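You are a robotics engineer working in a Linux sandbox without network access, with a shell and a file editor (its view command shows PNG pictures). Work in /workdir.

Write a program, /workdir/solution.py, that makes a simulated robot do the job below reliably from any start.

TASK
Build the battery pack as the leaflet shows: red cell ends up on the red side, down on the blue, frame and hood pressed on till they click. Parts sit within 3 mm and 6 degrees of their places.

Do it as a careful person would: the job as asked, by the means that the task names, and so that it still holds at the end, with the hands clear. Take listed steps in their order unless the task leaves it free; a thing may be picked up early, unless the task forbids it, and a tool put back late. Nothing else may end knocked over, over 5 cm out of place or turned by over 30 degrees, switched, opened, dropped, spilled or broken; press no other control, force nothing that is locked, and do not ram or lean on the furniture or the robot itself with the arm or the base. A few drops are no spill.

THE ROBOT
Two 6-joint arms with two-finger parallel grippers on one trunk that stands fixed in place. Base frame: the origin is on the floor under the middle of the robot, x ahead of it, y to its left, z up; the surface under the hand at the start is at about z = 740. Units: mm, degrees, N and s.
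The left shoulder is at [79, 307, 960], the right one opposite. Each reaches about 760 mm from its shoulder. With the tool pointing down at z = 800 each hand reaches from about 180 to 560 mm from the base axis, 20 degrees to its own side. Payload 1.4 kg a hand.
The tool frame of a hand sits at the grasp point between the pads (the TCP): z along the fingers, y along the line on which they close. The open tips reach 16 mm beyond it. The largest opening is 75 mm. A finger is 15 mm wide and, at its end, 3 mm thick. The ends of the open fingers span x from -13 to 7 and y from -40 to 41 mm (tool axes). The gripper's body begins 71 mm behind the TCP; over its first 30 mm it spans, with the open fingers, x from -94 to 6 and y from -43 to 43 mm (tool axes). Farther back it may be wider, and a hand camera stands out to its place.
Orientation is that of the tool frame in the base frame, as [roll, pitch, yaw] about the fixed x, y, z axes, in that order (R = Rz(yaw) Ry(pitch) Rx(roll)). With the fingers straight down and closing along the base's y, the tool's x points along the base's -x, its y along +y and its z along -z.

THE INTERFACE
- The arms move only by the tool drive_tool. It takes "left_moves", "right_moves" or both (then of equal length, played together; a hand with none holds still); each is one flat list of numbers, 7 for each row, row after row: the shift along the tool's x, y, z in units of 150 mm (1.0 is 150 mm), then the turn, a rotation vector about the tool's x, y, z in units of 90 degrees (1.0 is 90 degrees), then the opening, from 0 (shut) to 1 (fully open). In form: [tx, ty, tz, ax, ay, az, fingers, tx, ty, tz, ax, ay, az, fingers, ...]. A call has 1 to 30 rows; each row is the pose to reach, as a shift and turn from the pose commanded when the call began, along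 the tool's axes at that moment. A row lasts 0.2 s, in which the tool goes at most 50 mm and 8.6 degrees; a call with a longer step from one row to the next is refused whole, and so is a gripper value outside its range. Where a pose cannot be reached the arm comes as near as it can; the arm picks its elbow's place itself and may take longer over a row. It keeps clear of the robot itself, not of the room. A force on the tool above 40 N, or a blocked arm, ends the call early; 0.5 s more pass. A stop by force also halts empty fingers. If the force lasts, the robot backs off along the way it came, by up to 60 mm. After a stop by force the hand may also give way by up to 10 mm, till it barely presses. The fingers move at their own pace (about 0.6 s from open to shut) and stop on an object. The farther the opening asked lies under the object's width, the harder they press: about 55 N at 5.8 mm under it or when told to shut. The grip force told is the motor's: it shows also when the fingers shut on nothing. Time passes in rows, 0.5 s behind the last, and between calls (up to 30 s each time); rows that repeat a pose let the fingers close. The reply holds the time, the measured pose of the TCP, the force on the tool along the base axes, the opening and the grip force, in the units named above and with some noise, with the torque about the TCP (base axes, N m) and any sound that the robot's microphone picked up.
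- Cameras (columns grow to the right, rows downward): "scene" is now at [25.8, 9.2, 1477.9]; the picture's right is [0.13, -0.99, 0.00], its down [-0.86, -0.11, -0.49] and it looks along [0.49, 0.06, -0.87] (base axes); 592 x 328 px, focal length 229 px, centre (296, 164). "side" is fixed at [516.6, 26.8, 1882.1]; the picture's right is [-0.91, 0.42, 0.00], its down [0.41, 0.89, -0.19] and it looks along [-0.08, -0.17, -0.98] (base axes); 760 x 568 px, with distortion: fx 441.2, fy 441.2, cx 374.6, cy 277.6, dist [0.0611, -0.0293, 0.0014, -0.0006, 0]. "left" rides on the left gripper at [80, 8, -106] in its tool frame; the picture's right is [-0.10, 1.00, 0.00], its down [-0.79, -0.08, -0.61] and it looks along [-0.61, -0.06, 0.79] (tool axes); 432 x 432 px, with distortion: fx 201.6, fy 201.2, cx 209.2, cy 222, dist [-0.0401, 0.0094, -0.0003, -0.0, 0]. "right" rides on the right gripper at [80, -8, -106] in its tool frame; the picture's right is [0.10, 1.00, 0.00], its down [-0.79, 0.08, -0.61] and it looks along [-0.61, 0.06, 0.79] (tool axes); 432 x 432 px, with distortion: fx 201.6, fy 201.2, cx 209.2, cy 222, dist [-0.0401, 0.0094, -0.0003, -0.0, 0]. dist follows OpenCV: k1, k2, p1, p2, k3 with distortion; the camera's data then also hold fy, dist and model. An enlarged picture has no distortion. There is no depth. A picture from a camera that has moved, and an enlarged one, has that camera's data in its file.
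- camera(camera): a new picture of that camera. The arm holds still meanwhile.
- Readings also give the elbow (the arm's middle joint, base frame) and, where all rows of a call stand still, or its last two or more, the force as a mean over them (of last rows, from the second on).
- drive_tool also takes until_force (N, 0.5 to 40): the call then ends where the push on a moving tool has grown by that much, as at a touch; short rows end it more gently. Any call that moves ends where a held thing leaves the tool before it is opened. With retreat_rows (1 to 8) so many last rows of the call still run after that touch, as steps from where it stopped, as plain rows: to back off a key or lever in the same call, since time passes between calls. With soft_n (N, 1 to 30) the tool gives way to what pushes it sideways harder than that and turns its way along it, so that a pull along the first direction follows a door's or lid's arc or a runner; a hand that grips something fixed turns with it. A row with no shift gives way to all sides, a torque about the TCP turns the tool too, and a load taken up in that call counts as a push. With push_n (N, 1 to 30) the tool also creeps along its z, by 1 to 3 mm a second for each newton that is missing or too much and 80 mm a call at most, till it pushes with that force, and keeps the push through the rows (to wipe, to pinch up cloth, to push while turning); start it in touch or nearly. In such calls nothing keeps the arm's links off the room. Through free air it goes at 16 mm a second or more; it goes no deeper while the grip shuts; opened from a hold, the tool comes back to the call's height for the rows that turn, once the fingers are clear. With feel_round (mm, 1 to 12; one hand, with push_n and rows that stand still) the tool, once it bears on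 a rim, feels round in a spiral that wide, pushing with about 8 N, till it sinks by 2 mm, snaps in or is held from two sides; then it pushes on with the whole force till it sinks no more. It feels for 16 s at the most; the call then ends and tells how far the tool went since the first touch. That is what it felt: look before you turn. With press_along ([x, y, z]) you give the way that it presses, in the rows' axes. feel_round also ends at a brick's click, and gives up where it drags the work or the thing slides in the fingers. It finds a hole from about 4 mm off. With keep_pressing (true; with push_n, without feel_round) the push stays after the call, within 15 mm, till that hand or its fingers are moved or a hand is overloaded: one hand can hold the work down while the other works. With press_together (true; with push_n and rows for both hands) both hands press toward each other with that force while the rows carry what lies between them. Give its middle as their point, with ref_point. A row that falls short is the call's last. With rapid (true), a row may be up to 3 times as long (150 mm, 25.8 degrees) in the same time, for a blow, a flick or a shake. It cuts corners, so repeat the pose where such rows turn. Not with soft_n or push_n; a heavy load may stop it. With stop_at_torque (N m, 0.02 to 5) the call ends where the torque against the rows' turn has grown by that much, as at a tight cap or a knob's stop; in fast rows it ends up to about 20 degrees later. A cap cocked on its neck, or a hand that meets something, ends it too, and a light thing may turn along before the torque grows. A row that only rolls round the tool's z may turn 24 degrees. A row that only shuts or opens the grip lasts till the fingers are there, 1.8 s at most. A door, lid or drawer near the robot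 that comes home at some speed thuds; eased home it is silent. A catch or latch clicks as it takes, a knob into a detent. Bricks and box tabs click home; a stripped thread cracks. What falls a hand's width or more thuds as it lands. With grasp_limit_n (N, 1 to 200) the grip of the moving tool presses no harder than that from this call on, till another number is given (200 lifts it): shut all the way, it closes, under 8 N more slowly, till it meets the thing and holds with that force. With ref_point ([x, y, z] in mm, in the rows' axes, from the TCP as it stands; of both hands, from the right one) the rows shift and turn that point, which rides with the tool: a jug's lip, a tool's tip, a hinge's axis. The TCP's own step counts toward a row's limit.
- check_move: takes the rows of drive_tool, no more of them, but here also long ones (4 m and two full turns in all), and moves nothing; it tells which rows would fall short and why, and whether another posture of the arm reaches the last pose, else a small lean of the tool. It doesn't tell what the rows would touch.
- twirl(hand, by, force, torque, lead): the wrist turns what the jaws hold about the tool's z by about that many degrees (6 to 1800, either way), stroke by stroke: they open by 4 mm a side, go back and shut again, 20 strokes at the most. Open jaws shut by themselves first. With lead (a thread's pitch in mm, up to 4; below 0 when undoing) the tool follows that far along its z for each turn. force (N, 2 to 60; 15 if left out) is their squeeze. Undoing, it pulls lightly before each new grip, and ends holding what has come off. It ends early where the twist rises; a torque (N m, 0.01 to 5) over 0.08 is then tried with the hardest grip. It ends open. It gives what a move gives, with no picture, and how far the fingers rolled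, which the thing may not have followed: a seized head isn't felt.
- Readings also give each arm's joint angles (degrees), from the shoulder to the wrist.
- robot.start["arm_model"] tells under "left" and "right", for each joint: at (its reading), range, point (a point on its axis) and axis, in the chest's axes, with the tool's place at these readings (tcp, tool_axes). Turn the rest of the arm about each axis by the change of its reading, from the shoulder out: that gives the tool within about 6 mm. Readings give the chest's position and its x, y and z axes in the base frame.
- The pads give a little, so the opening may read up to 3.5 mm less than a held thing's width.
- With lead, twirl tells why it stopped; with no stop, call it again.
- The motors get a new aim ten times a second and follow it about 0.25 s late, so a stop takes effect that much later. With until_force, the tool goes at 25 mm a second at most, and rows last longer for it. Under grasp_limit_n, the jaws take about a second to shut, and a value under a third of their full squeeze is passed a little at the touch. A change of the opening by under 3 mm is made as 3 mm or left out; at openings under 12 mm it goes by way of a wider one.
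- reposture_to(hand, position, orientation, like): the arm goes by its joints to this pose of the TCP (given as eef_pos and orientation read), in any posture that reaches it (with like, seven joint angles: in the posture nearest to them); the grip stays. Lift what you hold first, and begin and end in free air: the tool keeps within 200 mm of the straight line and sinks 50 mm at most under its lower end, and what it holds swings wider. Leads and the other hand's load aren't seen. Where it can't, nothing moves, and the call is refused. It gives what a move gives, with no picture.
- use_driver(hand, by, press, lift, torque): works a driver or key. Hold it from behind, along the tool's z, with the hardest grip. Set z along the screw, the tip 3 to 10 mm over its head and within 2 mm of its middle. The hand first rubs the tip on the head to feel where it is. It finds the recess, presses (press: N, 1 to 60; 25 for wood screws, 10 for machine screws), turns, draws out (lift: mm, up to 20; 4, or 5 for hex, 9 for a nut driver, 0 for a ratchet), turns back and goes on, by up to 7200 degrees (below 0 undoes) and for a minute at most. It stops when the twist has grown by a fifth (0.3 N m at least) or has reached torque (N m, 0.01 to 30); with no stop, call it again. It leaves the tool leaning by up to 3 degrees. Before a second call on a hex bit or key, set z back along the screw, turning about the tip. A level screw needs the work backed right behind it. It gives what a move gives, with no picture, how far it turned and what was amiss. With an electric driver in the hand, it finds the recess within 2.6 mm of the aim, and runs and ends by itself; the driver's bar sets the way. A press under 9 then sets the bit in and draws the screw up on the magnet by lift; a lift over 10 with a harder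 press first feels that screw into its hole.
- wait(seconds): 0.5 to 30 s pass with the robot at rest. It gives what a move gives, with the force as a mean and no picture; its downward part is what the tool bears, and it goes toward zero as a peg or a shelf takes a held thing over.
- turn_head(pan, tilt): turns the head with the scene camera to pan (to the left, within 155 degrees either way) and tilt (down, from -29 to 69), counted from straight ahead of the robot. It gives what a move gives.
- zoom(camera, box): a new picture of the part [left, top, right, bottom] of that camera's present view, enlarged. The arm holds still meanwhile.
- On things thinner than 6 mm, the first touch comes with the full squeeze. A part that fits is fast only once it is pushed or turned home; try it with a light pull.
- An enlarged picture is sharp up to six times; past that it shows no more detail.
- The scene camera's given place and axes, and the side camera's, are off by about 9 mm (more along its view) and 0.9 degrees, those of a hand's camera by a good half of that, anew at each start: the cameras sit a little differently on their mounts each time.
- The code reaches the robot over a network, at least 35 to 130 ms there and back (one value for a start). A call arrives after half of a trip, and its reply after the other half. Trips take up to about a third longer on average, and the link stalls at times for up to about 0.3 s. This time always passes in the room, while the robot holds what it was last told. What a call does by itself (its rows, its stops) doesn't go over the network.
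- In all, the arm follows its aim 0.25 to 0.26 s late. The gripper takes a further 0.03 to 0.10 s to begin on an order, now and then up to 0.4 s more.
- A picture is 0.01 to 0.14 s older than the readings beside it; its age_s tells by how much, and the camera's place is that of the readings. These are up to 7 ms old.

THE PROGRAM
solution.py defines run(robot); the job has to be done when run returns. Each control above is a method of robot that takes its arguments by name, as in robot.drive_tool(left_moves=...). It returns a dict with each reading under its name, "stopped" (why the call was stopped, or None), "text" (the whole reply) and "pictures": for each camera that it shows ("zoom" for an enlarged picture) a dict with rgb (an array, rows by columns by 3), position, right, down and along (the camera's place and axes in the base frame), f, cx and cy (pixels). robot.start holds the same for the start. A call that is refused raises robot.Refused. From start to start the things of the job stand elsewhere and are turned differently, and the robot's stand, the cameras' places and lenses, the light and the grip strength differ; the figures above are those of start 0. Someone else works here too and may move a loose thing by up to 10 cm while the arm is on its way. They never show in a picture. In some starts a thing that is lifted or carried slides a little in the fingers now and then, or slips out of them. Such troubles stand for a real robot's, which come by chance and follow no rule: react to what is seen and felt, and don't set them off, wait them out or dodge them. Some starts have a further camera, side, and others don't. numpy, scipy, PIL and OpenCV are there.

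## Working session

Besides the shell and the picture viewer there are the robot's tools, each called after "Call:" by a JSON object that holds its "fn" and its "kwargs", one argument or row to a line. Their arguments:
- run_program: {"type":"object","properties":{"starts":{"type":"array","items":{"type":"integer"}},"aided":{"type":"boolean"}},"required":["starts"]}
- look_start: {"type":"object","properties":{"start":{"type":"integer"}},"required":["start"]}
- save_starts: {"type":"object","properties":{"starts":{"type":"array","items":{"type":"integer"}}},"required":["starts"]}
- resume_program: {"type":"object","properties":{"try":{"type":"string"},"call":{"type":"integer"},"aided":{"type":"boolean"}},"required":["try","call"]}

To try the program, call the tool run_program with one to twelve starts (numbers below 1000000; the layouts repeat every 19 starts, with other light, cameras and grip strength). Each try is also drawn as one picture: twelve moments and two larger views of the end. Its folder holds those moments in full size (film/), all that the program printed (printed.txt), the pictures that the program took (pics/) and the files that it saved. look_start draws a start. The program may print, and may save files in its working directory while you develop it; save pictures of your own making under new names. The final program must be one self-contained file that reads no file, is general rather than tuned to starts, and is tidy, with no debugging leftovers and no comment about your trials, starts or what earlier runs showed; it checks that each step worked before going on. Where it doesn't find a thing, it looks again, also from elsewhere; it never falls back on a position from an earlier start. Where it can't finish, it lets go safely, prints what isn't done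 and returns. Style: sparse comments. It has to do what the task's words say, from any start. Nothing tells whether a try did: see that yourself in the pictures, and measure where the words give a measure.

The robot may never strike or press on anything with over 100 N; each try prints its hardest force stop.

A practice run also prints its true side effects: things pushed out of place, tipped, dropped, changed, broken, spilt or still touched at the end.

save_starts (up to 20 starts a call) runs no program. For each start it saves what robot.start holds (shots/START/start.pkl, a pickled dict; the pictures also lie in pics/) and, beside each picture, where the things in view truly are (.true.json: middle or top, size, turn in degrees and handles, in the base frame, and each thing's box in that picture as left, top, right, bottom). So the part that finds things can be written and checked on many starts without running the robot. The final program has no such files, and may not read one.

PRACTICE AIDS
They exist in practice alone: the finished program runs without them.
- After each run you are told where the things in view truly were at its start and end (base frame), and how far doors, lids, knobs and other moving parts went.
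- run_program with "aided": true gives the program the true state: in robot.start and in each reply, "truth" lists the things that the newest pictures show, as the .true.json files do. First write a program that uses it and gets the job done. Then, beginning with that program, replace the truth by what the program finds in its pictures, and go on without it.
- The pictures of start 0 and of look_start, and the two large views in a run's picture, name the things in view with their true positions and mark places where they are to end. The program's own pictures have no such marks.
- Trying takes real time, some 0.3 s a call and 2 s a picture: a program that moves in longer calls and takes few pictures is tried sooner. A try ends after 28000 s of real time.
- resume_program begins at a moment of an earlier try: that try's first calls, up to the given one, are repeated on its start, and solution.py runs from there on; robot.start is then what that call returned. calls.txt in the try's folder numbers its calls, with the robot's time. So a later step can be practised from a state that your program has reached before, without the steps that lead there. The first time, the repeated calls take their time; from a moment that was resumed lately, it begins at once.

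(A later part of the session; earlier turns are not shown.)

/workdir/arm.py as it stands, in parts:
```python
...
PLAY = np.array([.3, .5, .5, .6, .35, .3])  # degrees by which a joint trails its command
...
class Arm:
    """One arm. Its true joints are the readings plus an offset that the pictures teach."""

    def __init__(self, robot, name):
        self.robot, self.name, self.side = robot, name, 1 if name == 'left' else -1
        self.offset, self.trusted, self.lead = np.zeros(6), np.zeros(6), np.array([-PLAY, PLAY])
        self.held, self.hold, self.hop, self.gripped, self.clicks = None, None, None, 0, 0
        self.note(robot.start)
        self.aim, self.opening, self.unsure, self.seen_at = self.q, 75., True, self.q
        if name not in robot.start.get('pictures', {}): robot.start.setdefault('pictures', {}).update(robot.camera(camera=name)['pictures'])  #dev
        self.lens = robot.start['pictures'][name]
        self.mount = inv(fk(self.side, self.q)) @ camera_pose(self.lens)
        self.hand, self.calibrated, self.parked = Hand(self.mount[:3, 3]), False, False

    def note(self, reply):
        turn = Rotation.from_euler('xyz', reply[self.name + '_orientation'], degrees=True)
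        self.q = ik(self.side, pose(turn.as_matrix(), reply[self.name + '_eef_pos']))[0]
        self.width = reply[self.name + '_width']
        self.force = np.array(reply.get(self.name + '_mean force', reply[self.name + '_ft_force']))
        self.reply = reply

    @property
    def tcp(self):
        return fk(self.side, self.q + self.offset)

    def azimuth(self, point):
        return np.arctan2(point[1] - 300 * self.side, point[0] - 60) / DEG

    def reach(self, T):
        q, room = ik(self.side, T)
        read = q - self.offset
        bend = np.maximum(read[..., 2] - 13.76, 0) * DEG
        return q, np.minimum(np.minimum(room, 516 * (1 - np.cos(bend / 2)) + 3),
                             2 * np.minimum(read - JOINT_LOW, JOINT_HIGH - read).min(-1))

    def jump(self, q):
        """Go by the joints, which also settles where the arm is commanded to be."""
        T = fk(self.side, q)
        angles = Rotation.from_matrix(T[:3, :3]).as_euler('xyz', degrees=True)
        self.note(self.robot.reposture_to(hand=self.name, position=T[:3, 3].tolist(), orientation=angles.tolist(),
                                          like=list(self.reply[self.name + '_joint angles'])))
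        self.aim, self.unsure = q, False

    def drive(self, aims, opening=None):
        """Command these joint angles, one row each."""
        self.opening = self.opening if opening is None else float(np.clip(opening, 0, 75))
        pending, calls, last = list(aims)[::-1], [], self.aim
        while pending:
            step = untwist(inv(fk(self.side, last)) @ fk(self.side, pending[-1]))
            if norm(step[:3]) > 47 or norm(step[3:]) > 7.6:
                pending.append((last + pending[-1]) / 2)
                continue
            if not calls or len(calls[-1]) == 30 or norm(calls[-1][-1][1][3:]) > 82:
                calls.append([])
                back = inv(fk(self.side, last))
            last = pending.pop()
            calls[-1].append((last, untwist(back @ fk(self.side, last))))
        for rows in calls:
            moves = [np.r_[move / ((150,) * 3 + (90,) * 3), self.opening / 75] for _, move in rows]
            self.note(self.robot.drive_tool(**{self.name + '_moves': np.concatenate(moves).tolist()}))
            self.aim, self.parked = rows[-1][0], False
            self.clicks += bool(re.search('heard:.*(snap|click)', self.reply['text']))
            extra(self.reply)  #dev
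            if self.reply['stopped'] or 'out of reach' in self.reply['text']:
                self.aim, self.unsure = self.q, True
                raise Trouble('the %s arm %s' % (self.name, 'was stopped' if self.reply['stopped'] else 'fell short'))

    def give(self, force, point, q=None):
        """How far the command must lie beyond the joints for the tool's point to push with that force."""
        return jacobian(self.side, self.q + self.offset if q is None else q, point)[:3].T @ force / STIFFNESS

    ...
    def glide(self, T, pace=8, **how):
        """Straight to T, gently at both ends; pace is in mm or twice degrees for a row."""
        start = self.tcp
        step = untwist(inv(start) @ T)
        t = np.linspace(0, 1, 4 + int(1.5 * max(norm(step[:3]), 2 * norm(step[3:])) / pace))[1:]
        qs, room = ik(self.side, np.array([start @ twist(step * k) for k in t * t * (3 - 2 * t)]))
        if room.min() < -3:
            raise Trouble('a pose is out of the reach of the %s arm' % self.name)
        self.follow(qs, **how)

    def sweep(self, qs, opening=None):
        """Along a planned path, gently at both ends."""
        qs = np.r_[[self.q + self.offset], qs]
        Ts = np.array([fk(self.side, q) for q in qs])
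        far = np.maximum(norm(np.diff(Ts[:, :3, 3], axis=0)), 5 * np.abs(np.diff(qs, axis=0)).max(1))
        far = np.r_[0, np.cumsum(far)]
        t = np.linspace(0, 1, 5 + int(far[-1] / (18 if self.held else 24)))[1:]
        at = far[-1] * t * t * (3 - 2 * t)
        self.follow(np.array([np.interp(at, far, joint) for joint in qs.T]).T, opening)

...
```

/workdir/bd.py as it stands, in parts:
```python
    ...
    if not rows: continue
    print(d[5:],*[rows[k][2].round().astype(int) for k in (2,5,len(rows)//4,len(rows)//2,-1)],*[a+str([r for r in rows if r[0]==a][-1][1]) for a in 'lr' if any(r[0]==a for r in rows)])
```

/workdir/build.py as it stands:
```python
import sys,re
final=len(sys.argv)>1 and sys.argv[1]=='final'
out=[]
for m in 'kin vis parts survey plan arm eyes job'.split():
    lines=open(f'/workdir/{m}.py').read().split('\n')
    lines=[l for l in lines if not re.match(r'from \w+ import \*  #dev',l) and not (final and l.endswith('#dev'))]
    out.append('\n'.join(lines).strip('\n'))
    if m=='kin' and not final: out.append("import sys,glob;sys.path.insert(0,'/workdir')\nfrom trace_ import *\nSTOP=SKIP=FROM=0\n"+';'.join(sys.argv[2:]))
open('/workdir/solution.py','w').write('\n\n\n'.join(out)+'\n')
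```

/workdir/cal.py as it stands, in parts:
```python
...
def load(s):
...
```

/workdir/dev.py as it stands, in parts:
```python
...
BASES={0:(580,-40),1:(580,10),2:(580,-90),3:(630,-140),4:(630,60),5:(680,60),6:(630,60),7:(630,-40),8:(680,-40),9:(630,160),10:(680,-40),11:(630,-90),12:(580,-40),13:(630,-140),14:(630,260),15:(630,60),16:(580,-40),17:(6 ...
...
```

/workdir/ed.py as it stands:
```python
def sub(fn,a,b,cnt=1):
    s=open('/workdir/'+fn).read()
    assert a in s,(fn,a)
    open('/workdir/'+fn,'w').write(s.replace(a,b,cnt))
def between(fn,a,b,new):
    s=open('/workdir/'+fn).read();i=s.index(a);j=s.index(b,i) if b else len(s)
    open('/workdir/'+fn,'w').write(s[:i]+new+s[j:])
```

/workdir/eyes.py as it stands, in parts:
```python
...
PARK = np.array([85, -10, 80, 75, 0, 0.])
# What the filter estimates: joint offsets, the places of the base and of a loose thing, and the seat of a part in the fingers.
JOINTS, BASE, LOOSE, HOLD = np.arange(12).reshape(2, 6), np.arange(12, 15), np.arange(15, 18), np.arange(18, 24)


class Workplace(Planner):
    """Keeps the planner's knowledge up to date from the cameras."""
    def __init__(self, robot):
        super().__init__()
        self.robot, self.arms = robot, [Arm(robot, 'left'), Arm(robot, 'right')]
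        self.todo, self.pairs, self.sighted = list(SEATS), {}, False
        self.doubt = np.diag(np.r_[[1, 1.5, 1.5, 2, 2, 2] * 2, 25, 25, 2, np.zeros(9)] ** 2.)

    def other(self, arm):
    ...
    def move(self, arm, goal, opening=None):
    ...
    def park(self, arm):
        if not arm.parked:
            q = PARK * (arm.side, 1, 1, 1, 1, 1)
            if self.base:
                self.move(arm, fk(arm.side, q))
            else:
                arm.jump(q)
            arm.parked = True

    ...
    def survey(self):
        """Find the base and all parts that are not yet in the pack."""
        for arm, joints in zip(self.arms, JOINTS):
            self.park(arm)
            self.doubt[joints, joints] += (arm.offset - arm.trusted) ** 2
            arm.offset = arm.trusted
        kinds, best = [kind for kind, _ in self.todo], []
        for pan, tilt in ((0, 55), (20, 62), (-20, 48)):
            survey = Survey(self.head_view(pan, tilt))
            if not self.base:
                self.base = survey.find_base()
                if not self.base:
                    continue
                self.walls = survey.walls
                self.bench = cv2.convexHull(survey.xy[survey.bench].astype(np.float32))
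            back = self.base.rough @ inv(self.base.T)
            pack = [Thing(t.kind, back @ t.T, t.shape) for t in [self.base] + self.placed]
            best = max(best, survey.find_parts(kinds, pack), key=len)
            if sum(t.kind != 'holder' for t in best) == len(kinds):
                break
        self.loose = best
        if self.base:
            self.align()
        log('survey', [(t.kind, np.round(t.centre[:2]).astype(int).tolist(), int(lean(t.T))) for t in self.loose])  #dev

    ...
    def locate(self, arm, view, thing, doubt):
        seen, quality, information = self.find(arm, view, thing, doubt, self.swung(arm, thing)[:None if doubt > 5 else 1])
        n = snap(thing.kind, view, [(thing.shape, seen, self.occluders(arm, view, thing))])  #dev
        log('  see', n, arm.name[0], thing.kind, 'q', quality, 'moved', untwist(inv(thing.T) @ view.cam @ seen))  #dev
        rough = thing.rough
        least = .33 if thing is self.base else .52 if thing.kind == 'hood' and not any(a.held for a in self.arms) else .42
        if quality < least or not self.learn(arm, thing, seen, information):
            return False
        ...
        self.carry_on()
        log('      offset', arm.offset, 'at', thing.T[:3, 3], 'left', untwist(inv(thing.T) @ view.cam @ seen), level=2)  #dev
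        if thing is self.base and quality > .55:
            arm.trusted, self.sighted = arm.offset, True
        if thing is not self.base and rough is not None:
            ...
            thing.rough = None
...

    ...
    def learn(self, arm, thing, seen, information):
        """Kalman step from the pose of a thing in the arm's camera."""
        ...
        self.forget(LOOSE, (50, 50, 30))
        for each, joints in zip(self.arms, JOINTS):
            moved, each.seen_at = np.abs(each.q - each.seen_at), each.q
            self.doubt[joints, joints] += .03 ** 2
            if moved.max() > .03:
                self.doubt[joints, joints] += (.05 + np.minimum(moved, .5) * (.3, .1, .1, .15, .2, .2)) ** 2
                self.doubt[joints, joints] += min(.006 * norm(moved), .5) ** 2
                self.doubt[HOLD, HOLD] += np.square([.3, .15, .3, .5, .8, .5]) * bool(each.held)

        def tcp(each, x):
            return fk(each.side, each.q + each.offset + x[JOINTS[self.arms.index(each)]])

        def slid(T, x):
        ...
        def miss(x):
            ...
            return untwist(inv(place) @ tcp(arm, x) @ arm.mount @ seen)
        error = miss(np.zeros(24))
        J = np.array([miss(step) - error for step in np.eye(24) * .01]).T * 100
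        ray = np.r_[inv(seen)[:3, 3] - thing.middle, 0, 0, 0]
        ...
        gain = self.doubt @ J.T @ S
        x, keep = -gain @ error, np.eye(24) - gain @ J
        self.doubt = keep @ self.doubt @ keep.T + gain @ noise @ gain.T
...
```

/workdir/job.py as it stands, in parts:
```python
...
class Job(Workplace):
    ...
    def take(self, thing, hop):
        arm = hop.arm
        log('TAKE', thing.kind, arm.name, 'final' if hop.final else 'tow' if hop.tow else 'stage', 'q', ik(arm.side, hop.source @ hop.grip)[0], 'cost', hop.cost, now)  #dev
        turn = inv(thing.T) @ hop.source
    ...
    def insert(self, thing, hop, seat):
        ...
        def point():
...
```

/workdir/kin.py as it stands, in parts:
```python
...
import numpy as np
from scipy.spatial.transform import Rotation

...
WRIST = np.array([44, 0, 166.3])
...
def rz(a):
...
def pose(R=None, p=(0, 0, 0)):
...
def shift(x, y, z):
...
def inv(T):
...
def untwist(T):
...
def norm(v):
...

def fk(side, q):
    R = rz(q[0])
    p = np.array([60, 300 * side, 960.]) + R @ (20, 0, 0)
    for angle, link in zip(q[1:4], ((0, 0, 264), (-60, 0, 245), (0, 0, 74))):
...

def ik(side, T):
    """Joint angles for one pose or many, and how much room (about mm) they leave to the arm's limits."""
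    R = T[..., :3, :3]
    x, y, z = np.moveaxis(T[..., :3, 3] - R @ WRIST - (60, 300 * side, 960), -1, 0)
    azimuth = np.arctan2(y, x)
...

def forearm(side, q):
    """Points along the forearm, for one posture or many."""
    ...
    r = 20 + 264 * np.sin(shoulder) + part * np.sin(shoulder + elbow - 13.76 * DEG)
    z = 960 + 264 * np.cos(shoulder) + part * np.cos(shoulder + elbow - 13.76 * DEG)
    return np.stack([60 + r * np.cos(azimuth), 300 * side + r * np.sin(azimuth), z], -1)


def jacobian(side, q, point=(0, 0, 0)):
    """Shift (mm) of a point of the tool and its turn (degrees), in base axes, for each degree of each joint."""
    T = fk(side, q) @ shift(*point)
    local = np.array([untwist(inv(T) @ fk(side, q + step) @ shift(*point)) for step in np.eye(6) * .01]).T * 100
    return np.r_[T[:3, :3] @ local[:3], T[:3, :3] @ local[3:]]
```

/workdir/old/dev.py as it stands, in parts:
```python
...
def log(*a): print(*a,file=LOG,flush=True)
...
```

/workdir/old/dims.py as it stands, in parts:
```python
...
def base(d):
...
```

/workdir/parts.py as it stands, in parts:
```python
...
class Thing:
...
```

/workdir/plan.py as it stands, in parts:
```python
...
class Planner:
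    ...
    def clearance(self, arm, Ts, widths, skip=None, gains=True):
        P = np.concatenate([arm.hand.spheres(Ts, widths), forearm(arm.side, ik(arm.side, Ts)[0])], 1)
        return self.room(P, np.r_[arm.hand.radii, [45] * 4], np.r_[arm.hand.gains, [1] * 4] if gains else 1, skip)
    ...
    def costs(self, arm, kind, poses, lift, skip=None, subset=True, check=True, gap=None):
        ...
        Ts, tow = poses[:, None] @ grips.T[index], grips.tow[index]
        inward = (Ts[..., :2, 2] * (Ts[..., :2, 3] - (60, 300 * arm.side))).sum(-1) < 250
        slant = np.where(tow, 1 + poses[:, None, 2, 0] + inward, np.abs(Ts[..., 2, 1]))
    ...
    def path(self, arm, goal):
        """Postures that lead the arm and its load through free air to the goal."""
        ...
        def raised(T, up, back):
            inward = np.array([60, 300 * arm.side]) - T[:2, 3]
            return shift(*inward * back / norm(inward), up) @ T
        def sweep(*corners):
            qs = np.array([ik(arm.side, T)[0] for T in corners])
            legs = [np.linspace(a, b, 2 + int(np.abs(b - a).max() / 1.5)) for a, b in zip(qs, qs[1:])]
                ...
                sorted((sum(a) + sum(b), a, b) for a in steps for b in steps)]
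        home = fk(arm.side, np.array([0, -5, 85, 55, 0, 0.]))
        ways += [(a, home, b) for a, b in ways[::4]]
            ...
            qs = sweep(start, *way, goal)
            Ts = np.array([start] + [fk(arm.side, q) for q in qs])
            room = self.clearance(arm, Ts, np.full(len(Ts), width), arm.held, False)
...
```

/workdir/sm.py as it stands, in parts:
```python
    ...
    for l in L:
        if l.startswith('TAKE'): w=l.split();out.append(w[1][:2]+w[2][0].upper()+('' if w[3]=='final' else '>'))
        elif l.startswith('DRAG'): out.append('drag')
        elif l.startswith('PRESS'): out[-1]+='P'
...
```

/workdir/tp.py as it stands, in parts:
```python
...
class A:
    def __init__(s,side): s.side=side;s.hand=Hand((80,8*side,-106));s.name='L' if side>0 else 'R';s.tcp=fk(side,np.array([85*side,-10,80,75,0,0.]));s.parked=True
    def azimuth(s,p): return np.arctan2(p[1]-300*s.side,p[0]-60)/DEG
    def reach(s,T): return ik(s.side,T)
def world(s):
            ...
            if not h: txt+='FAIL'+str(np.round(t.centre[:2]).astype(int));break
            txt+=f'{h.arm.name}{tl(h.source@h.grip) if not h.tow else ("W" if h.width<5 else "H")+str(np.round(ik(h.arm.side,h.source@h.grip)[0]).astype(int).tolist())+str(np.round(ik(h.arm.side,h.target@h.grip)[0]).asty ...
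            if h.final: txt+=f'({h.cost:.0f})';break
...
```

```bash
cd /workdir
python3 - <<'E'
from ed import *
sub('kin.py','''def fk(side, q):
    R = rz(q[0])
    p = np.array([60, 300 * side, 960.]) + R @ (20, 0, 0)''','''def fk(foot, q):
    """Pose of the tool of an arm whose first joint stands at foot."""
    R = rz(q[0])
    p = foot + R @ (20, 0, 0)''')
sub('kin.py','def ik(side, T):','def ik(foot, T):')
sub('kin.py','R @ WRIST - (60, 300 * side, 960), -1, 0)','R @ WRIST - foot, -1, 0)')
sub('kin.py','def forearm(side, q):','def forearm(foot, q):')
sub('kin.py','z = 960 + 264 * np.cos','z = 264 * np.cos')
sub('kin.py','return np.stack([60 + r * np.cos(azimuth), 300 * side + r * np.sin(azimuth), z], -1)','return foot + np.stack([r * np.cos(azimuth), r * np.sin(azimuth), z], -1)')
sub('kin.py','def jacobian(side, q, point','def jacobian(q, point')
sub('kin.py','T = fk(side, q) @ shift(*point)','T = fk(0, q) @ shift(*point)')
sub('kin.py','inv(T) @ fk(side, q + step)','inv(T) @ fk(0, q + step)')

sub('plan.py','forearm(arm.side, ik(arm.side, Ts)[0])','forearm(arm.foot, ik(arm.foot, Ts)[0])')
sub('plan.py','(Ts[..., :2, 3] - (60, 300 * arm.side))','(Ts[..., :2, 3] - arm.foot[:2])')
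sub('plan.py','np.array([60, 300 * arm.side]) - T[:2, 3]','arm.foot[:2] - T[:2, 3]')
sub('plan.py','ik(arm.side, T)[0] for','ik(arm.foot, T)[0] for')
sub('plan.py','home = fk(arm.side,','home = fk(arm.foot,')
sub('plan.py','[fk(arm.side, q) for','[fk(arm.foot, q) for')

sub('arm.py','"""One arm. Its true joints are the readings plus an offset that the pictures teach."""','"""One arm. Its joints and its foot truly lie off from the readings by a bias that the pictures teach."""')
sub('arm.py','''        self.offset, self.trusted, self.lead = np.zeros(6), np.zeros(6), np.array([-PLAY, PLAY])
''','''        self.origin = np.array([60, 300 * self.side, 960.])
        self.bias, self.trusted, self.lead = np.zeros(9), np.zeros(9), np.array([-PLAY, PLAY])
''')
sub('arm.py','inv(fk(self.side, self.q)) @ camera_pose','inv(self.tcp) @ camera_pose')
sub('arm.py','self.q = ik(self.side, pose(','self.q = ik(self.origin, pose(')
sub('arm.py','''    @property
    def tcp(self):
        return fk(self.side, self.q + self.offset)
''','''    @property
    def offset(self):
        return self.bias[:6]

    @property
    def foot(self):
        return self.origin + self.bias[6:]

    @property
    def tcp(self):
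        return fk(self.foot, self.q + self.offset)
''')
sub('arm.py','np.arctan2(point[1] - 300 * self.side, point[0] - 60)','np.arctan2(point[1] - self.foot[1], point[0] - self.foot[0])')
sub('arm.py','q, room = ik(self.side, T)','q, room = ik(self.foot, T)')
sub('arm.py','T = fk(self.side, q)\n','T = fk(self.origin, q)\n')
sub('arm.py','untwist(inv(fk(self.side, last)) @ fk(self.side, pending[-1]))','untwist(inv(fk(0, last)) @ fk(0, pending[-1]))')
sub('arm.py','back = inv(fk(self.side, last))','back = inv(fk(0, last))')
sub('arm.py','untwist(back @ fk(self.side, last))','untwist(back @ fk(0, last))')
sub('arm.py','jacobian(self.side, ','jacobian(',9)
sub('arm.py','qs, room = ik(self.side,','qs, room = ik(self.foot,')
sub('arm.py','[fk(self.side, q) for q in qs]','[fk(0, q) for q in qs]')

sub('job.py','ik(arm.side,','ik(arm.foot,',9)

sub('eyes.py','''# What the filter estimates: joint offsets, the places of the base and of a loose thing, and the seat of a part in the fingers.
JOINTS, BASE, LOOSE, HOLD = np.arange(12).reshape(2, 6), np.arange(12, 15), np.arange(15, 18), np.arange(18, 24)
''','''# What the filter estimates: each arm's bias, the places of the base and of a loose thing, and the seat of a part in the fingers.
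BIAS, BASE, LOOSE, HOLD = np.arange(18).reshape(2, 9), np.arange(18, 21), np.arange(21, 24), np.arange(24, 30)


def bias_doubt():
    """Covariance of an arm's bias. Hand down in front of the shoulder, the readings are right to some millimetres."""
    spread = np.diag([.7, 1.2, 1.2, 3.5, 2, 3, 4, 4, 2.5])
    spread[6:] -= jacobian(np.array([0, 25, 75, 80, 0, 0.]))[:3] @ spread[:6]
    return spread @ spread.T
''')
sub('eyes.py','''        self.doubt = np.diag(np.r_[[1, 1.5, 1.5, 2, 2, 2] * 2, 25, 25, 2, np.zeros(9)] ** 2.)
''','''        self.doubt = block_diag(bias_doubt(), bias_doubt(), np.diag(np.r_[20, 20, 2, np.zeros(9)] ** 2))
''')
sub('kin.py','from scipy.spatial','from scipy.linalg import block_diag\nfrom scipy.spatial')
sub('eyes.py','self.move(arm, fk(arm.side, q))','self.move(arm, fk(arm.foot, q))')
sub('eyes.py','''        for arm, joints in zip(self.arms, JOINTS):
            self.park(arm)
            self.doubt[joints, joints] += (arm.offset - arm.trusted) ** 2
            arm.offset = arm.trusted
''','''        for arm, slots in zip(self.arms, BIAS):
            self.park(arm)
            self.doubt[slots, slots] += (arm.bias - arm.trusted) ** 2
            arm.bias = arm.trusted
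''')
sub('eyes.py',"log('      offset', arm.offset,","log('      offset', arm.bias,")
sub('eyes.py','arm.trusted, self.sighted = arm.offset, True','arm.trusted, self.sighted = arm.bias, True')
sub('eyes.py','''        for each, joints in zip(self.arms, JOINTS):
            moved,''','''        for each, joints in zip(self.arms, BIAS[:, :6]):
            moved,''')
sub('eyes.py','min(.006 * norm(moved), .5) ** 2','min(.005 * norm(moved), .35) ** 2')
sub('eyes.py','''            return fk(each.side, each.q + each.offset + x[JOINTS[self.arms.index(each)]])
''','''            more = x[BIAS[self.arms.index(each)]]
            return fk(each.foot + more[6:], each.q + each.offset + more[:6])
''')
sub('eyes.py','''        error = miss(np.zeros(24))
        J = np.array([miss(step) - error for step in np.eye(24) * .01]).T * 100''','''        unit = np.eye(len(self.doubt))
        error = miss(unit[0] * 0)
        J = np.array([miss(step) - error for step in unit * .01]).T * 100''')
sub('eyes.py','np.eye(24) - gain @ J','unit - gain @ J')
sub('eyes.py','''        for each, joints in zip(self.arms, JOINTS):
            each.offset = each.offset + x[joints]
''','''        for each, slots in zip(self.arms, BIAS):
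            each.bias = each.bias + x[slots]
''')
sub('tp.py',"s.side=side;","s.side=side;s.foot=np.array([60,300*side,960.]);")
sub('tp.py',"fk(side,","fk(s.foot,")
sub('tp.py',"ik(s.side,","ik(s.foot,")
sub('tp.py',"ik(h.arm.side,","ik(h.arm.foot,",9)
sub('th.py',"ik(h.arm.side,","ik(h.arm.foot,",9)
sub('bd.py',"[-1][1])","[-1][1].round(1))")
E
cat > cal3.py <<'E'
import os,sys;os.makedirs('/tmp/c',exist_ok=True);sys.path.insert(0,'/workdir');os.chdir('/tmp/c')
from eyes import *
from dev import BASES
class Rb: pass
for s in (3,11,5,2):
    r=Rb();r.start=pickle.load(open('/workdir/shots/%d/start.pkl'%s,'rb'));W=Workplace(r)
    B=shift(*BASES[s],740);W.base=Thing('base',shift(10,-12,0)@B);E=[]
    D=pickle.load(open('/workdir/runs/026_start%d/cal.pkl'%s,'rb'))
    D=[d for p in zip([d for d in D if d[0]==1],[d for d in D if d[0]==-1]) for d in p]
    for sd,q,m,seen,I,aim in D:
        a=W.arms[sd<0];a.q=q;a.mount=m
        E.append(untwist(inv(a.tcp)@W.base.T@inv(seen)@inv(m)))
        if not W.learn(a,W.base,seen,I): print('gate')
    E=np.array(E);print(s,'first',norm(E[:8,:3]).round(1),'rms',np.sqrt((E[8:]**2).mean(0)).round(1),'base',(W.base.T-B)[:2,3].round(1),*[a.bias.round(1) for a in W.arms])
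E
python3 cal3.py
```

```text
3 first [27.2 17.   5.2  3.   4.1  3.6  2.5  2.2] rms [2.  2.1 1.4 0.3 0.3 0.3] base [ 3.5 -2.8] [ -0.9   1.3  -1.3  -6.3  -1.9   0.1 -31.5   2.8   4.5] [ 0.4 -0.9  0.9  2.6  0.2 -2.7 17.7 -2.5 -2.9]
11 first [16.1 12.9  1.   7.2  3.4  4.5  3.1  1.5] rms [1.6 1.8 1.4 0.2 0.3 0.2] base [2.5 0.6] [-0.5 -0.3  0.4 -0.5 -2.1  2.4  0.7 -2.9 -0.1] [  0.3   0.3  -0.4  -5.3   0.5   0.3 -23.7  -3.4   3.1]
5 first [19.2 16.2  2.7  2.8  3.4  3.1  3.4  2.4] rms [3.  2.7 1.9 0.4 0.4 0.3] base [ 1.6 -1.9] [-0.4 -0.4  0.1  3.3 -0.9  0.6 13.  -0.5 -4.5] [-0.3 -0.9  0.9  0.8 -1.9  4.1  6.9 -9.4 -3.5]
2 first [ 9.9 11.3  3.   1.3  2.8  1.1  2.8  3.7] rms [2.  1.4 1.2 0.3 0.5 0.2] base [ 0.9 -0.5] [ 0.2 -0.2  0.2 -0.5  0.5 -2.7 -2.6  4.5  1. ] [ 0.3 -0.5  1.4  1.9  1.1 -2.7 11.9  2.2  0.4]
```

```bash
cd /workdir && python3 - <<'E'
from ed import *
sub('sm.py',"""            t='DROP' if 'left the tool' in l else 'BLOCK' if 'blocked' in l else 'FORCE' if 'stopped' in l else re.sub(r'the |\\[.*','',l[8:]).strip()""","""            t=('DROP' if 'left the tool' in cur else 'BLOCK' if 'blocked' in cur else 'FORCE') if 'stopped' in l else re.sub(r'the |\\[.*','',l[8:]).strip();cur=''""")
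sub('sm.py',"        elif l.startswith('DRAG'): out.append('drag')","        elif l.startswith('  TEXT'): cur=cur[-300:]+l")
sub('sm.py',"('' if w[3]=='final' else '>')","('' if w[3]=='final' else 'T>' if w[3]=='tow' else '>')")
E
python3 build.py dev && python3 -c "import ast;ast.parse(open('solution.py').read())" && python3 tp.py 4 11
```

```text
4 4s mi:L48(4) mi:L48(4) mi:L44(4) pl:L44(3) pl:L48(4) pl:L40(4) fr:L44(3) bl:R52(10) re:R48>L44(4) bo:L28>L46(4) ho:RH[12, 77, 69, -38, -6, -92][42, 54, 134, -67, 53, -65]>R1(4)
11 3s mi:R52(4) mi:R48(4) mi:L64(5) pl:R40(3) pl:R56(5) pl:R60(5) fr:R40(4) bl:R4>R48(3) re:FAIL[ 779 -210] bo:R20>R46(4) ho:R-17(4)
```

Call:
{"fn": "run_program", "kwargs": {
  "starts": [4,6,9,10,11,14]
}}

```text
start 4: the program ran to its end; ended at 1286 s after 658 calls; force stops 0; side effects: none; picture: runs/027_start4/film.png
truly, at the start (base frame, mm): green pack cell middle [529.0, 118.0, 775.0], turned -177.0 degrees; green pack cell middle [580.0, 427.0, 775.0], turned 128.0 degrees; green pack cell middle [412.0, 242.0, 775.0], turned 25.0 degrees; green pack cell middle [558.0, 258.0, 779.0], turned -98.0 degrees; green pack cell middle [515.0, 315.0, 779.0], turned -98.0 degrees; green pack cell middle [572.0, 357.0, 779.0], turned -98.0 degrees; red bus bar middle [674.0, -107.0, 754.0], turned 80.0 degrees; blue bus bar middle [335.0, -341.0, 754.0], turned 143.0 degrees; green circuit board middle [502.0, 27.0, 749.0], turned 95.0 degrees; white spacer frame middle [399.0, 108.0, 749.0], turned 55.0 degrees; clear pack hood middle [784.0, -212.0, 773.0], turned -161.0 degrees; yellow cell holder middle [540.0, 311.0, 751.0], turned -98.0 degrees; thing middle [571.0, 665.0, 778.0], turned -90.0 degrees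; pack base middle [630.0, 60.0, 781.0], turned -90.0 degrees
truly, at the end (base frame, mm): green pack cell middle [617.0, 34.0, 789.0], turned 171.0 degrees; green pack cell middle [617.0, 61.0, 789.0], turned 99.0 degrees; green pack cell middle [616.0, 86.0, 789.0], turned 15.0 degrees; green pack cell middle [643.0, 86.0, 789.0], turned -108.0 degrees; green pack cell middle [643.0, 61.0, 789.0], turned -124.0 degrees; green pack cell middle [642.0, 34.0, 789.0], turned -123.0 degrees; red bus bar middle [617.0, 60.0, 838.0], turned -90.0 degrees; blue bus bar middle [643.0, 60.0, 838.0], turned -90.0 degrees; green circuit board middle [630.0, 60.0, 842.0], turned -90.0 degrees; white spacer frame middle [629.0, 61.0, 822.0], turned 90.0 degrees; clear pack hood middle [629.0, 61.0, 824.0], turned 89.0 degrees
The pack is built.

start 6: the program ran to its end; ended at 1272 s after 790 calls; force stops 0; side effects: none; picture: runs/027_start6/film.png
truly, at the start (base frame, mm): green pack cell middle [573.0, 174.0, 775.0], turned 70.0 degrees; green pack cell middle [441.0, 166.0, 775.0], turned 174.0 degrees; green pack cell middle [390.0, 401.0, 775.0], turned -165.0 degrees; green pack cell middle [544.0, 307.0, 779.0], turned -102.0 degrees; green pack cell middle [506.0, 366.0, 779.0], turned -102.0 degrees; green pack cell middle [565.0, 404.0, 779.0], turned -102.0 degrees; red bus bar middle [464.0, 36.0, 754.0], turned -171.0 degrees; blue bus bar middle [348.0, -388.0, 754.0], turned -91.0 degrees; green circuit board middle [630.0, -274.0, 749.0], turned -55.0 degrees; white spacer frame middle [507.0, -224.0, 749.0], turned 141.0 degrees; clear pack hood middle [759.0, -329.0, 773.0], turned 21.0 degrees; yellow cell holder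 middle [530.0, 361.0, 751.0], turned -102.0 degrees; thing middle [571.0, 665.0, 778.0], turned -90.0 degrees
truly, at the end (base frame, mm): green pack cell middle [617.0, 59.0, 789.0], turned 56.0 degrees; green pack cell middle [617.0, 33.0, 789.0], turned 167.0 degrees; green pack cell middle [617.0, 86.0, 789.0], turned 154.0 degrees; green pack cell middle [643.0, 60.0, 789.0], turned -131.0 degrees; green pack cell middle [643.0, 33.0, 789.0], turned -146.0 degrees; green pack cell middle [643.0, 85.0, 789.0], turned -151.0 degrees; red bus bar middle [616.0, 59.0, 838.0], turned -91.0 degrees; blue bus bar middle [643.0, 59.0, 838.0], turned -91.0 degrees; green circuit board middle [630.0, 59.0, 842.0], turned -90.0 degrees; white spacer frame middle [630.0, 59.0, 822.0], turned 89.0 degrees; clear pack hood middle [794.0, -333.0, 773.0], turned 15.0 degrees
Not done: hood

start 9: the program ran to its end; ended at 902 s after 517 calls; force stops 0; side effects: none; picture: runs/027_start9/film.png
truly, at the start (base frame, mm): green pack cell middle [554.0, 284.0, 775.0], turned 102.0 degrees; green pack cell middle [416.0, 232.0, 775.0], turned -115.0 degrees; green pack cell middle [469.0, 256.0, 775.0], turned 156.0 degrees; green pack cell middle [493.0, 349.0, 779.0], turned -92.0 degrees; green pack cell middle [445.0, 400.0, 779.0], turned -92.0 degrees; green pack cell middle [496.0, 449.0, 779.0], turned -92.0 degrees; red bus bar middle [321.0, -124.0, 754.0], turned -107.0 degrees; blue bus bar middle [497.0, -40.0, 754.0], turned -93.0 degrees; green circuit board middle [485.0, 139.0, 749.0], turned -84.0 degrees; white spacer frame middle [354.0, 146.0, 749.0], turned 36.0 degrees; clear pack hood middle [728.0, -62.0, 773.0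], turned -97.0 degrees; yellow cell holder middle [470.0, 400.0, 751.0], turned -92.0 degrees
truly, at the end (base frame, mm): green pack cell middle [617.0, 160.0, 789.0], turned 93.0 degrees; green pack cell middle [617.0, 186.0, 789.0], turned -114.0 degrees; green pack cell middle [617.0, 134.0, 789.0], turned 126.0 degrees; green pack cell middle [643.0, 134.0, 789.0], turned -124.0 degrees; green pack cell middle [643.0, 186.0, 789.0], turned -112.0 degrees; green pack cell middle [643.0, 160.0, 789.0], turned -123.0 degrees; red bus bar middle [616.0, 160.0, 838.0], turned -90.0 degrees; blue bus bar middle [642.0, 160.0, 838.0], turned -90.0 degrees; green circuit board middle [630.0, 160.0, 842.0], turned -90.0 degrees; white spacer frame middle [630.0, 160.0, 822.0], turned 90.0 degrees; clear pack hood middle [630.0, 160.0, 824.0], turned 91.0 degrees
The pack is built.

start 10: the program ran to its end; ended at 1117 s after 623 calls; force stops 0; side effects: none; picture: runs/027_start10/film.png
truly, at the start (base frame, mm): green pack cell middle [582.0, 251.0, 775.0], turned -121.0 degrees; green pack cell middle [750.0, 132.0, 775.0], turned -93.0 degrees; green pack cell middle [451.0, 7.0, 775.0], turned 155.0 degrees; green pack cell middle [506.0, 183.0, 779.0], turned -64.0 degrees; green pack cell middle [439.0, 206.0, 779.0], turned -64.0 degrees; green pack cell middle [462.0, 273.0, 779.0], turned -64.0 degrees; red bus bar middle [556.0, -474.0, 754.0], turned -166.0 degrees; blue bus bar middle [500.0, -395.0, 754.0], turned -14.0 degrees; green circuit board middle [559.0, -295.0, 749.0], turned -23.0 degrees; white spacer frame middle [511.0, -170.0, 749.0], turned -5.0 degrees; clear pack hood middle [710.0, -235.0, 773.0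], turned -21.0 degrees; yellow cell holder middle [462.0, 217.0, 751.0], turned -64.0 degrees; thing middle [621.0, 565.0, 778.0], turned -90.0 degrees
truly, at the end (base frame, mm): green pack cell middle [666.0, -67.0, 789.0], turned -109.0 degrees; green pack cell middle [666.0, -15.0, 789.0], turned -113.0 degrees; green pack cell middle [666.0, -41.0, 789.0], turned 136.0 degrees; green pack cell middle [692.0, -67.0, 789.0], turned -95.0 degrees; green pack cell middle [692.0, -41.0, 789.0], turned -102.0 degrees; green pack cell middle [692.0, -15.0, 789.0], turned -82.0 degrees; red bus bar middle [666.0, -41.0, 838.0], turned -91.0 degrees; blue bus bar middle [692.0, -41.0, 838.0], turned -91.0 degrees; green circuit board middle [679.0, -41.0, 842.0], turned -90.0 degrees; white spacer frame middle [679.0, -41.0, 822.0], turned 89.0 degrees; clear pack hood middle [679.0, -41.0, 824.0], turned 90.0 degrees
The pack is built.

start 11: the program ran to its end; ended at 735 s after 482 calls; force stops 0; side effects: none; picture: runs/027_start11/film.png
truly, at the start (base frame, mm): green pack cell middle [351.0, -31.0, 775.0], turned 24.0 degrees; green pack cell middle [639.0, 47.0, 775.0], turned 121.0 degrees; green pack cell middle [562.0, 160.0, 775.0], turned -179.0 degrees; green pack cell middle [504.0, 139.0, 779.0], turned -88.0 degrees; green pack cell middle [452.0, 187.0, 779.0], turned -88.0 degrees; green pack cell middle [500.0, 239.0, 779.0], turned -88.0 degrees; red bus bar middle [779.0, -210.0, 754.0], turned -179.0 degrees; blue bus bar middle [383.0, -342.0, 754.0], turned 68.0 degrees; green circuit board middle [491.0, -60.0, 749.0], turned 131.0 degrees; white spacer frame middle [531.0, -264.0, 749.0], turned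 -58.0 degrees; clear pack hood middle [505.0, -411.0, 773.0], turned -22.0 degrees; thing middle [571.0, 515.0, 778.0], turned -90.0 degrees; pack base middle [630.0, -90.0, 781.0], turned -90.0 degrees; yellow cell holder middle [477.0, 188.0, 751.0], turned -88.0 degrees
truly, at the end (base frame, mm): green pack cell middle [617.0, -117.0, 789.0], turned 4.0 degrees; green pack cell middle [616.0, -90.0, 789.0], turned 92.0 degrees; green pack cell middle [617.0, -65.0, 789.0], turned 163.0 degrees; green pack cell middle [642.0, -91.0, 789.0], turned -101.0 degrees; green pack cell middle [642.0, -117.0, 789.0], turned -124.0 degrees; green pack cell middle [642.0, -65.0, 789.0], turned -104.0 degrees; red bus bar middle [779.0, -210.0, 754.0], turned -179.0 degrees; blue bus bar middle [642.0, -91.0, 838.0], turned -90.0 degrees; green circuit board middle [491.0, -60.0, 749.0], turned 131.0 degrees; white spacer frame middle [629.0, -91.0, 822.0], turned -90.0 degrees; clear pack hood middle [505.0, -411.0, 773.0], turned -22.0 degrees
Not done: red bus bar, circuit board, hood

start 14: the program ran to its end; ended at 1066 s after 602 calls; force stops 0; side effects: none; picture: runs/027_start14/film.png
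truly, at the start (base frame, mm): green pack cell middle [528.0, 654.0, 775.0], turned -154.0 degrees; green pack cell middle [516.0, 372.0, 775.0], turned 18.0 degrees; green pack cell middle [406.0, 261.0, 775.0], turned -151.0 degrees; green pack cell middle [428.0, 398.0, 779.0], turned -87.0 degrees; green pack cell middle [376.0, 446.0, 779.0], turned -87.0 degrees; green pack cell middle [423.0, 498.0, 779.0], turned -87.0 degrees; red bus bar middle [458.0, -92.0, 754.0], turned 68.0 degrees; blue bus bar middle [402.0, 161.0, 754.0], turned 95.0 degrees; green circuit board middle [499.0, 69.0, 749.0], turned -23.0 degrees; white spacer frame middle [538.0, -87.0, 749.0], turned -97.0 degrees; clear pack hood middle [739.0, -105.0, 773.0], turned -34.0 degrees; yellow cell holder middle [401.0, 447.0, 751.0], turned -87.0 degrees; thing middle [569.0, -345.0, 779.0], turned -90.0 degrees; thing middle [677.0, -345.0, 779.0], turned -90.0 degrees
truly, at the end (base frame, mm): green pack cell middle [617.0, 286.0, 789.0], turned 167.0 degrees; green pack cell middle [617.0, 260.0, 789.0], turned 9.0 degrees; green pack cell middle [617.0, 234.0, 789.0], turned -151.0 degrees; green pack cell middle [642.0, 234.0, 789.0], turned -124.0 degrees; green pack cell middle [643.0, 286.0, 789.0], turned -106.0 degrees; green pack cell middle [643.0, 260.0, 789.0], turned -116.0 degrees; red bus bar middle [616.0, 260.0, 838.0], turned -90.0 degrees; blue bus bar middle [642.0, 261.0, 838.0], turned -90.0 degrees; green circuit board middle [630.0, 261.0, 842.0], turned -90.0 degrees; white spacer frame middle [629.0, 260.0, 822.0], turned -90.0 degrees; clear pack hood middle [285.0, 295.0, 773.0], turned 46.0 degrees
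Not done: hood
```

```bash
cd /workdir && python3 sm.py 027 | cut -c1-900 && python3 bd.py 027
```

```text
4: miL. miL. miL.~ plL. plL. plL. frL.P blR [something is in way of right hand] blL. reR> reL. boR> boL. hoRT> [right arm fell short] hoRT> [right arm fell short] hoRT> hoR [hood is not where it was] hoR.P END 0 [1285.9] 858.36
6: miLg [base is not seen] miL. miL. miL. plL. plL. plL~ [cell with its red end up has shifted too far in fingers]~ plL. frR.P blR. reL. boR. hoRT> [something is in way of right hand] hoRT> [something is in way of right hand] hoRT> [something is in way of right hand] hoRT> [something is in way of right hand] hoRT> [something is in way of right hand] hoRT> [something is in way of right hand] hoRT> [something is in way of right hand] [no grip reaches hood]++++++ END 1 [1220.3] 907.24
9: miL. miL.. miL. plL. plL. plL. frL.P blL. reL. boL. hoR> [something is in way of right hand] hoR>~ hoL.P END 0 [901.7] 649.36
10: miR. miR. miR~. plR. plL. plL. frR.P blR [something is in way of right hand] blR [something is in way of right hand] blR [something is in way of right hand] blR. reR. boR. hoRT> hoRg [hood is not where it was] hoR.P END 0 [1116.6] 778.24
11: miR. miR. miL. plL. plR. plL. frR.PP blR> blR. [no grip reaches red bus bar]+++++++++++++ END 3 [645.5] 569.42
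14: miL. miL. miL. plL. plL. plL. frL~~.P blL> blL. reR> reL. boL. hoRT> hoL [left arm fell short] hoL [left arm fell short] hoL [left arm fell short] hoL [left arm fell short] hoL [left arm fell short] hoL [left arm fell short] hoL [left arm fell short] hoL [left arm fell short] hoL [left arm fell short] hoL [left arm fell short] hoL [left arm fell short] hoL [left arm fell short] hoL [left arm fell short] END 1 [1065.6] 747.85
027_start10 [ 0 -1] [1 1] [2 2] [2 1] [1 1] l[ 0.6 -0.2 -0.5 -1.5  1.1 -1.8 -8.1  5.  -0.8] r[-0.   0.7 -1.1  1.5 -0.4 -2.9  4.  -1.  -1.9]
027_start11 [ 1 -3] [4 1] [2 0] [2 1] [2 1] l[-0.1 -0.   0.8 -1.1 -2.   2.  -1.  -2.4  2.3] r[  0.5  -0.6   1.7  -6.5   0.3   0.3 -20.   -4.9   4.5]
027_start14 [ 2 -2] [2 1] [3 0] [3 0] [3 1] l[-0.5 -1.   0.8  0.4 -1.2 -0.4  3.9  1.6 -4.7] r[-0.4  0.6  1.6 -2.1  0.3 -3.1 -3.5  0.9  5.4]
027_start4 [-5 -7] [-1 -2] [ 0 -3] [-1 -3] [-1 -3] l[ 0.3  0.2 -0.2 -2.   3.  -0.6 -7.6 10.1  0.5] r[ 0.4  0.2 -1.3  1.8  2.6  0.3 -0.6  0.4 -1. ]
027_start6 [-3 -4] [1 0] [0 0] [0 0] [-3  0] l[-0.7 -2.2  2.1 -1.3 -0.6  0.6  2.9  4.5 -2.8] r[  1.6   0.3   0.2  -3.2   3.1  -0.6 -11.9  -3.7   2.8]
027_start9 [ 1 -2] [4 2] [4 2] [2 2] [3 2] l[-0.1 -0.1 -0.2  3.1  0.4 -4.2 11.8  8.5 -3.2] r[ 0.   0.3 -1.   4.9  0.5 -1.8 16.5 -1.2 -6.5]
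```

```bash
cd /workdir && ./lg 027_start6 "TAKE hood" | head -70
```

```text
TAKE hood right tow q [8.48 77.23 69.72 -46.4 16.02 -86.52] cost 21.92 [858.1]
 see 326 r hood q 0.73 moved [4.7 0.56 8.23 1.08 -1.64 -0.36]
 see 327 r hood q 0.70 moved [1.26 6.03 0.21 -0.62 -0.43 0.32]
 see 328 r hood q 0.61 moved [-0.34 -0.44 -0.23 -0.55 -0.01 -0.22]
 servo [-1.26 -2.29 1.02] 0.41
 see 329 r hood q 0.59 moved [0.02 -0.29 0.32 0.01 -0.04 -0.18]
 servo [-0.14 -0.46 4.4 ] 1.11
 see 330 r hood q 0.59 moved [-0.72 0.08 0.31 0.01 -0.07 -0.01]
 servo [-0.13 -0.45 3.34] 0.65
 see 331 r hood q 0.57 moved [0.42 0.5 3.03 0.63 0.22 -0.26]
 servo [-1.91 -2.16 -12.92] 2.78
 see 332 r hood q 0.58 moved [0.29 0.21 1.19 0.08 0.14 -0.28]
 servo [-2.16 -1.97 -12.88] 2.49
 see 333 r hood q 0.57 moved [-0.19 -0.16 0.54 -0.08 0.17 -0.24]
 servo [-1.87 -2.04 -12.93] 3.78
TROUBLE something is in the way of the right hand [893.5]
survey [('hood', [759, -326], 90), ('holder', [538, 362], 0)]
TAKE hood right tow q [8.8 78.28 67.2 -44.83 17.7 -86.26] cost 21.97 [907.9]
 see 334 r hood q 0.72 moved [5.37 0.39 5.5 -0.6 -1.68 -0.39]
 see 335 r hood q 0.70 moved [0.68 6.2 5.56 -0.64 -0.35 0.4 ]
 see 336 r hood q 0.60 moved [-0.49 -1.4 3.09 -0.18 -0.05 -0.33]
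 servo [0.55 0.53 1.33] 0.62
 see 337 r hood q 0.58 moved [-0.05 3.35 1.62 0.54 -0.06 -0.24]
 servo [-0.38 2.2 -13.52] 2.46
 see 338 r hood q 0.57 moved [-0.2 2.38 0.55 0.31 0.24 -0.4 ]
 servo [-1.14 0.76 -13.53] 4.06
 see 339 r hood q 0.59 moved [0.72 1.96 -1.99 0.15 0.01 -0. ]
 servo [-2.67 1.62 -13.48] 2.79
TROUBLE something is in the way of the right hand [941.4]
survey [('hood', [766, -324], 90), ('holder', [538, 362], 0)]
TAKE hood right tow q [9.01 79.9 63.3 -42.49 18.35 -86.06] cost 22.11 [956.0]
 see 340 r hood q 0.66 moved [5.02 2.27 7.68 0.33 -1.98 -0.29]
 see 341 r hood q 0.68 moved [1.02 4.7 5.91 -0.83 -0.36 0.11]
 see 342 r hood q 0.61 moved [-0.34 -0.15 -0.01 -0.28 -0.03 -0.26]
 servo [1.17 1.89 3.93] 0.60
 see 343 r hood q 0.59 moved [-0.07 -0.19 0.07 -0.04 0.01 -0.1 ]
 servo [0.85 1.2 7.25] 1.44
 see 344 r hood q 0.60 moved [-1.04 -0.15 -0.52 0.02 0.08 0.01]
 servo [1.05 0.5 7.64] 1.20
 see 345 r hood q 0.59 moved [0.27 0.09 -0.28 -0.06 0.09 0.01]
 servo [2.01 0.66 6.43] 1.23
 see 346 r hood q 0.61 moved [-0.09 0.2 0.19 -0.01 -0.01 -0.14]
 servo [0.58 -0.54 4.08] 1.34
 see 347 r hood q 0.57 moved [0.85 1.84 -1.05 0.16 0.03 -0.28]
 servo [-0.98 0.66 -13.3 ] 2.09
 see 348 r hood q 0.57 moved [-0.16 1.23 -0.66 -0.15 0.25 -0.37]
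 servo [-0.71 0.23 -13.38] 3.54
 see 349 r hood q 0.56 moved [-0.04 1.27 0.84 0.35 0.24 -0.27]
 servo [-1.17 0.27 -13.23] 2.91
TROUBLE something is in the way of the right hand [997.1]
survey [('hood', [770, -323], 90), ('holder', [538, 362], 0)]
TAKE hood right tow q [9.16 81.14 60.46 -40.88 19.01 -85.94] cost 22.32 [1011.5]
 see 350 r hood q 0.66 moved [5.08 1.89 8.02 0.45 -1.92 -0.42]
 see 351 r hood q 0.69 moved [0.04 3.96 5.87 -0.71 -0.36 0.31]
 see 352 r hood q 0.62 moved [0.39 0.05 0.34 -0.25 -0.11 -0.42]
 servo [1.83 1.84 3.08] 0.63
 see 353 r hood q 0.62 moved [-0.08 -0.13 -0.09 -0.06 0.02 -0.16]
 servo [-0.28 1.04 1.68] 0.33
 see 354 r hood q 0.57 moved [-0.01 2.87 0.61 0.36 0.26 -0.4 ]
 servo [-0.47 0.9 -13.18] 2.61
 see 355 r hood q 0.58 moved [-0.06 0.8 0.62 0.16 0.23 -0.33]
 servo [-0.68 0.8 -13.13] 2.69
 see 356 r hood q 0.57 moved [-0.02 1.36 -0.41 0.07 0.22 -0.22]
 servo [-0.87 0.71 -13.13] 2.54
TROUBLE something is in the way of the right hand [1047.5]
survey [('hood', [775, -322], 90), ('holder', [538, 362], 0)]
TAKE hood right tow q [9.48 83.11 55.92 -38.22 20.43 -85.62] cost 22.92 [1061.9]
 see 357 r hood q 0.71 moved [4.28 1.3 8.64 0.47 -1.77 -1.11]
 see 358 r hood q 0.69 moved [-0.08 -0.08 4.01 -1.02 -0.46 0.91]
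 see 359 r hood q 0.62 moved [0.2 -0.09 1.11 -0.2 -0.24 -0.26]
```

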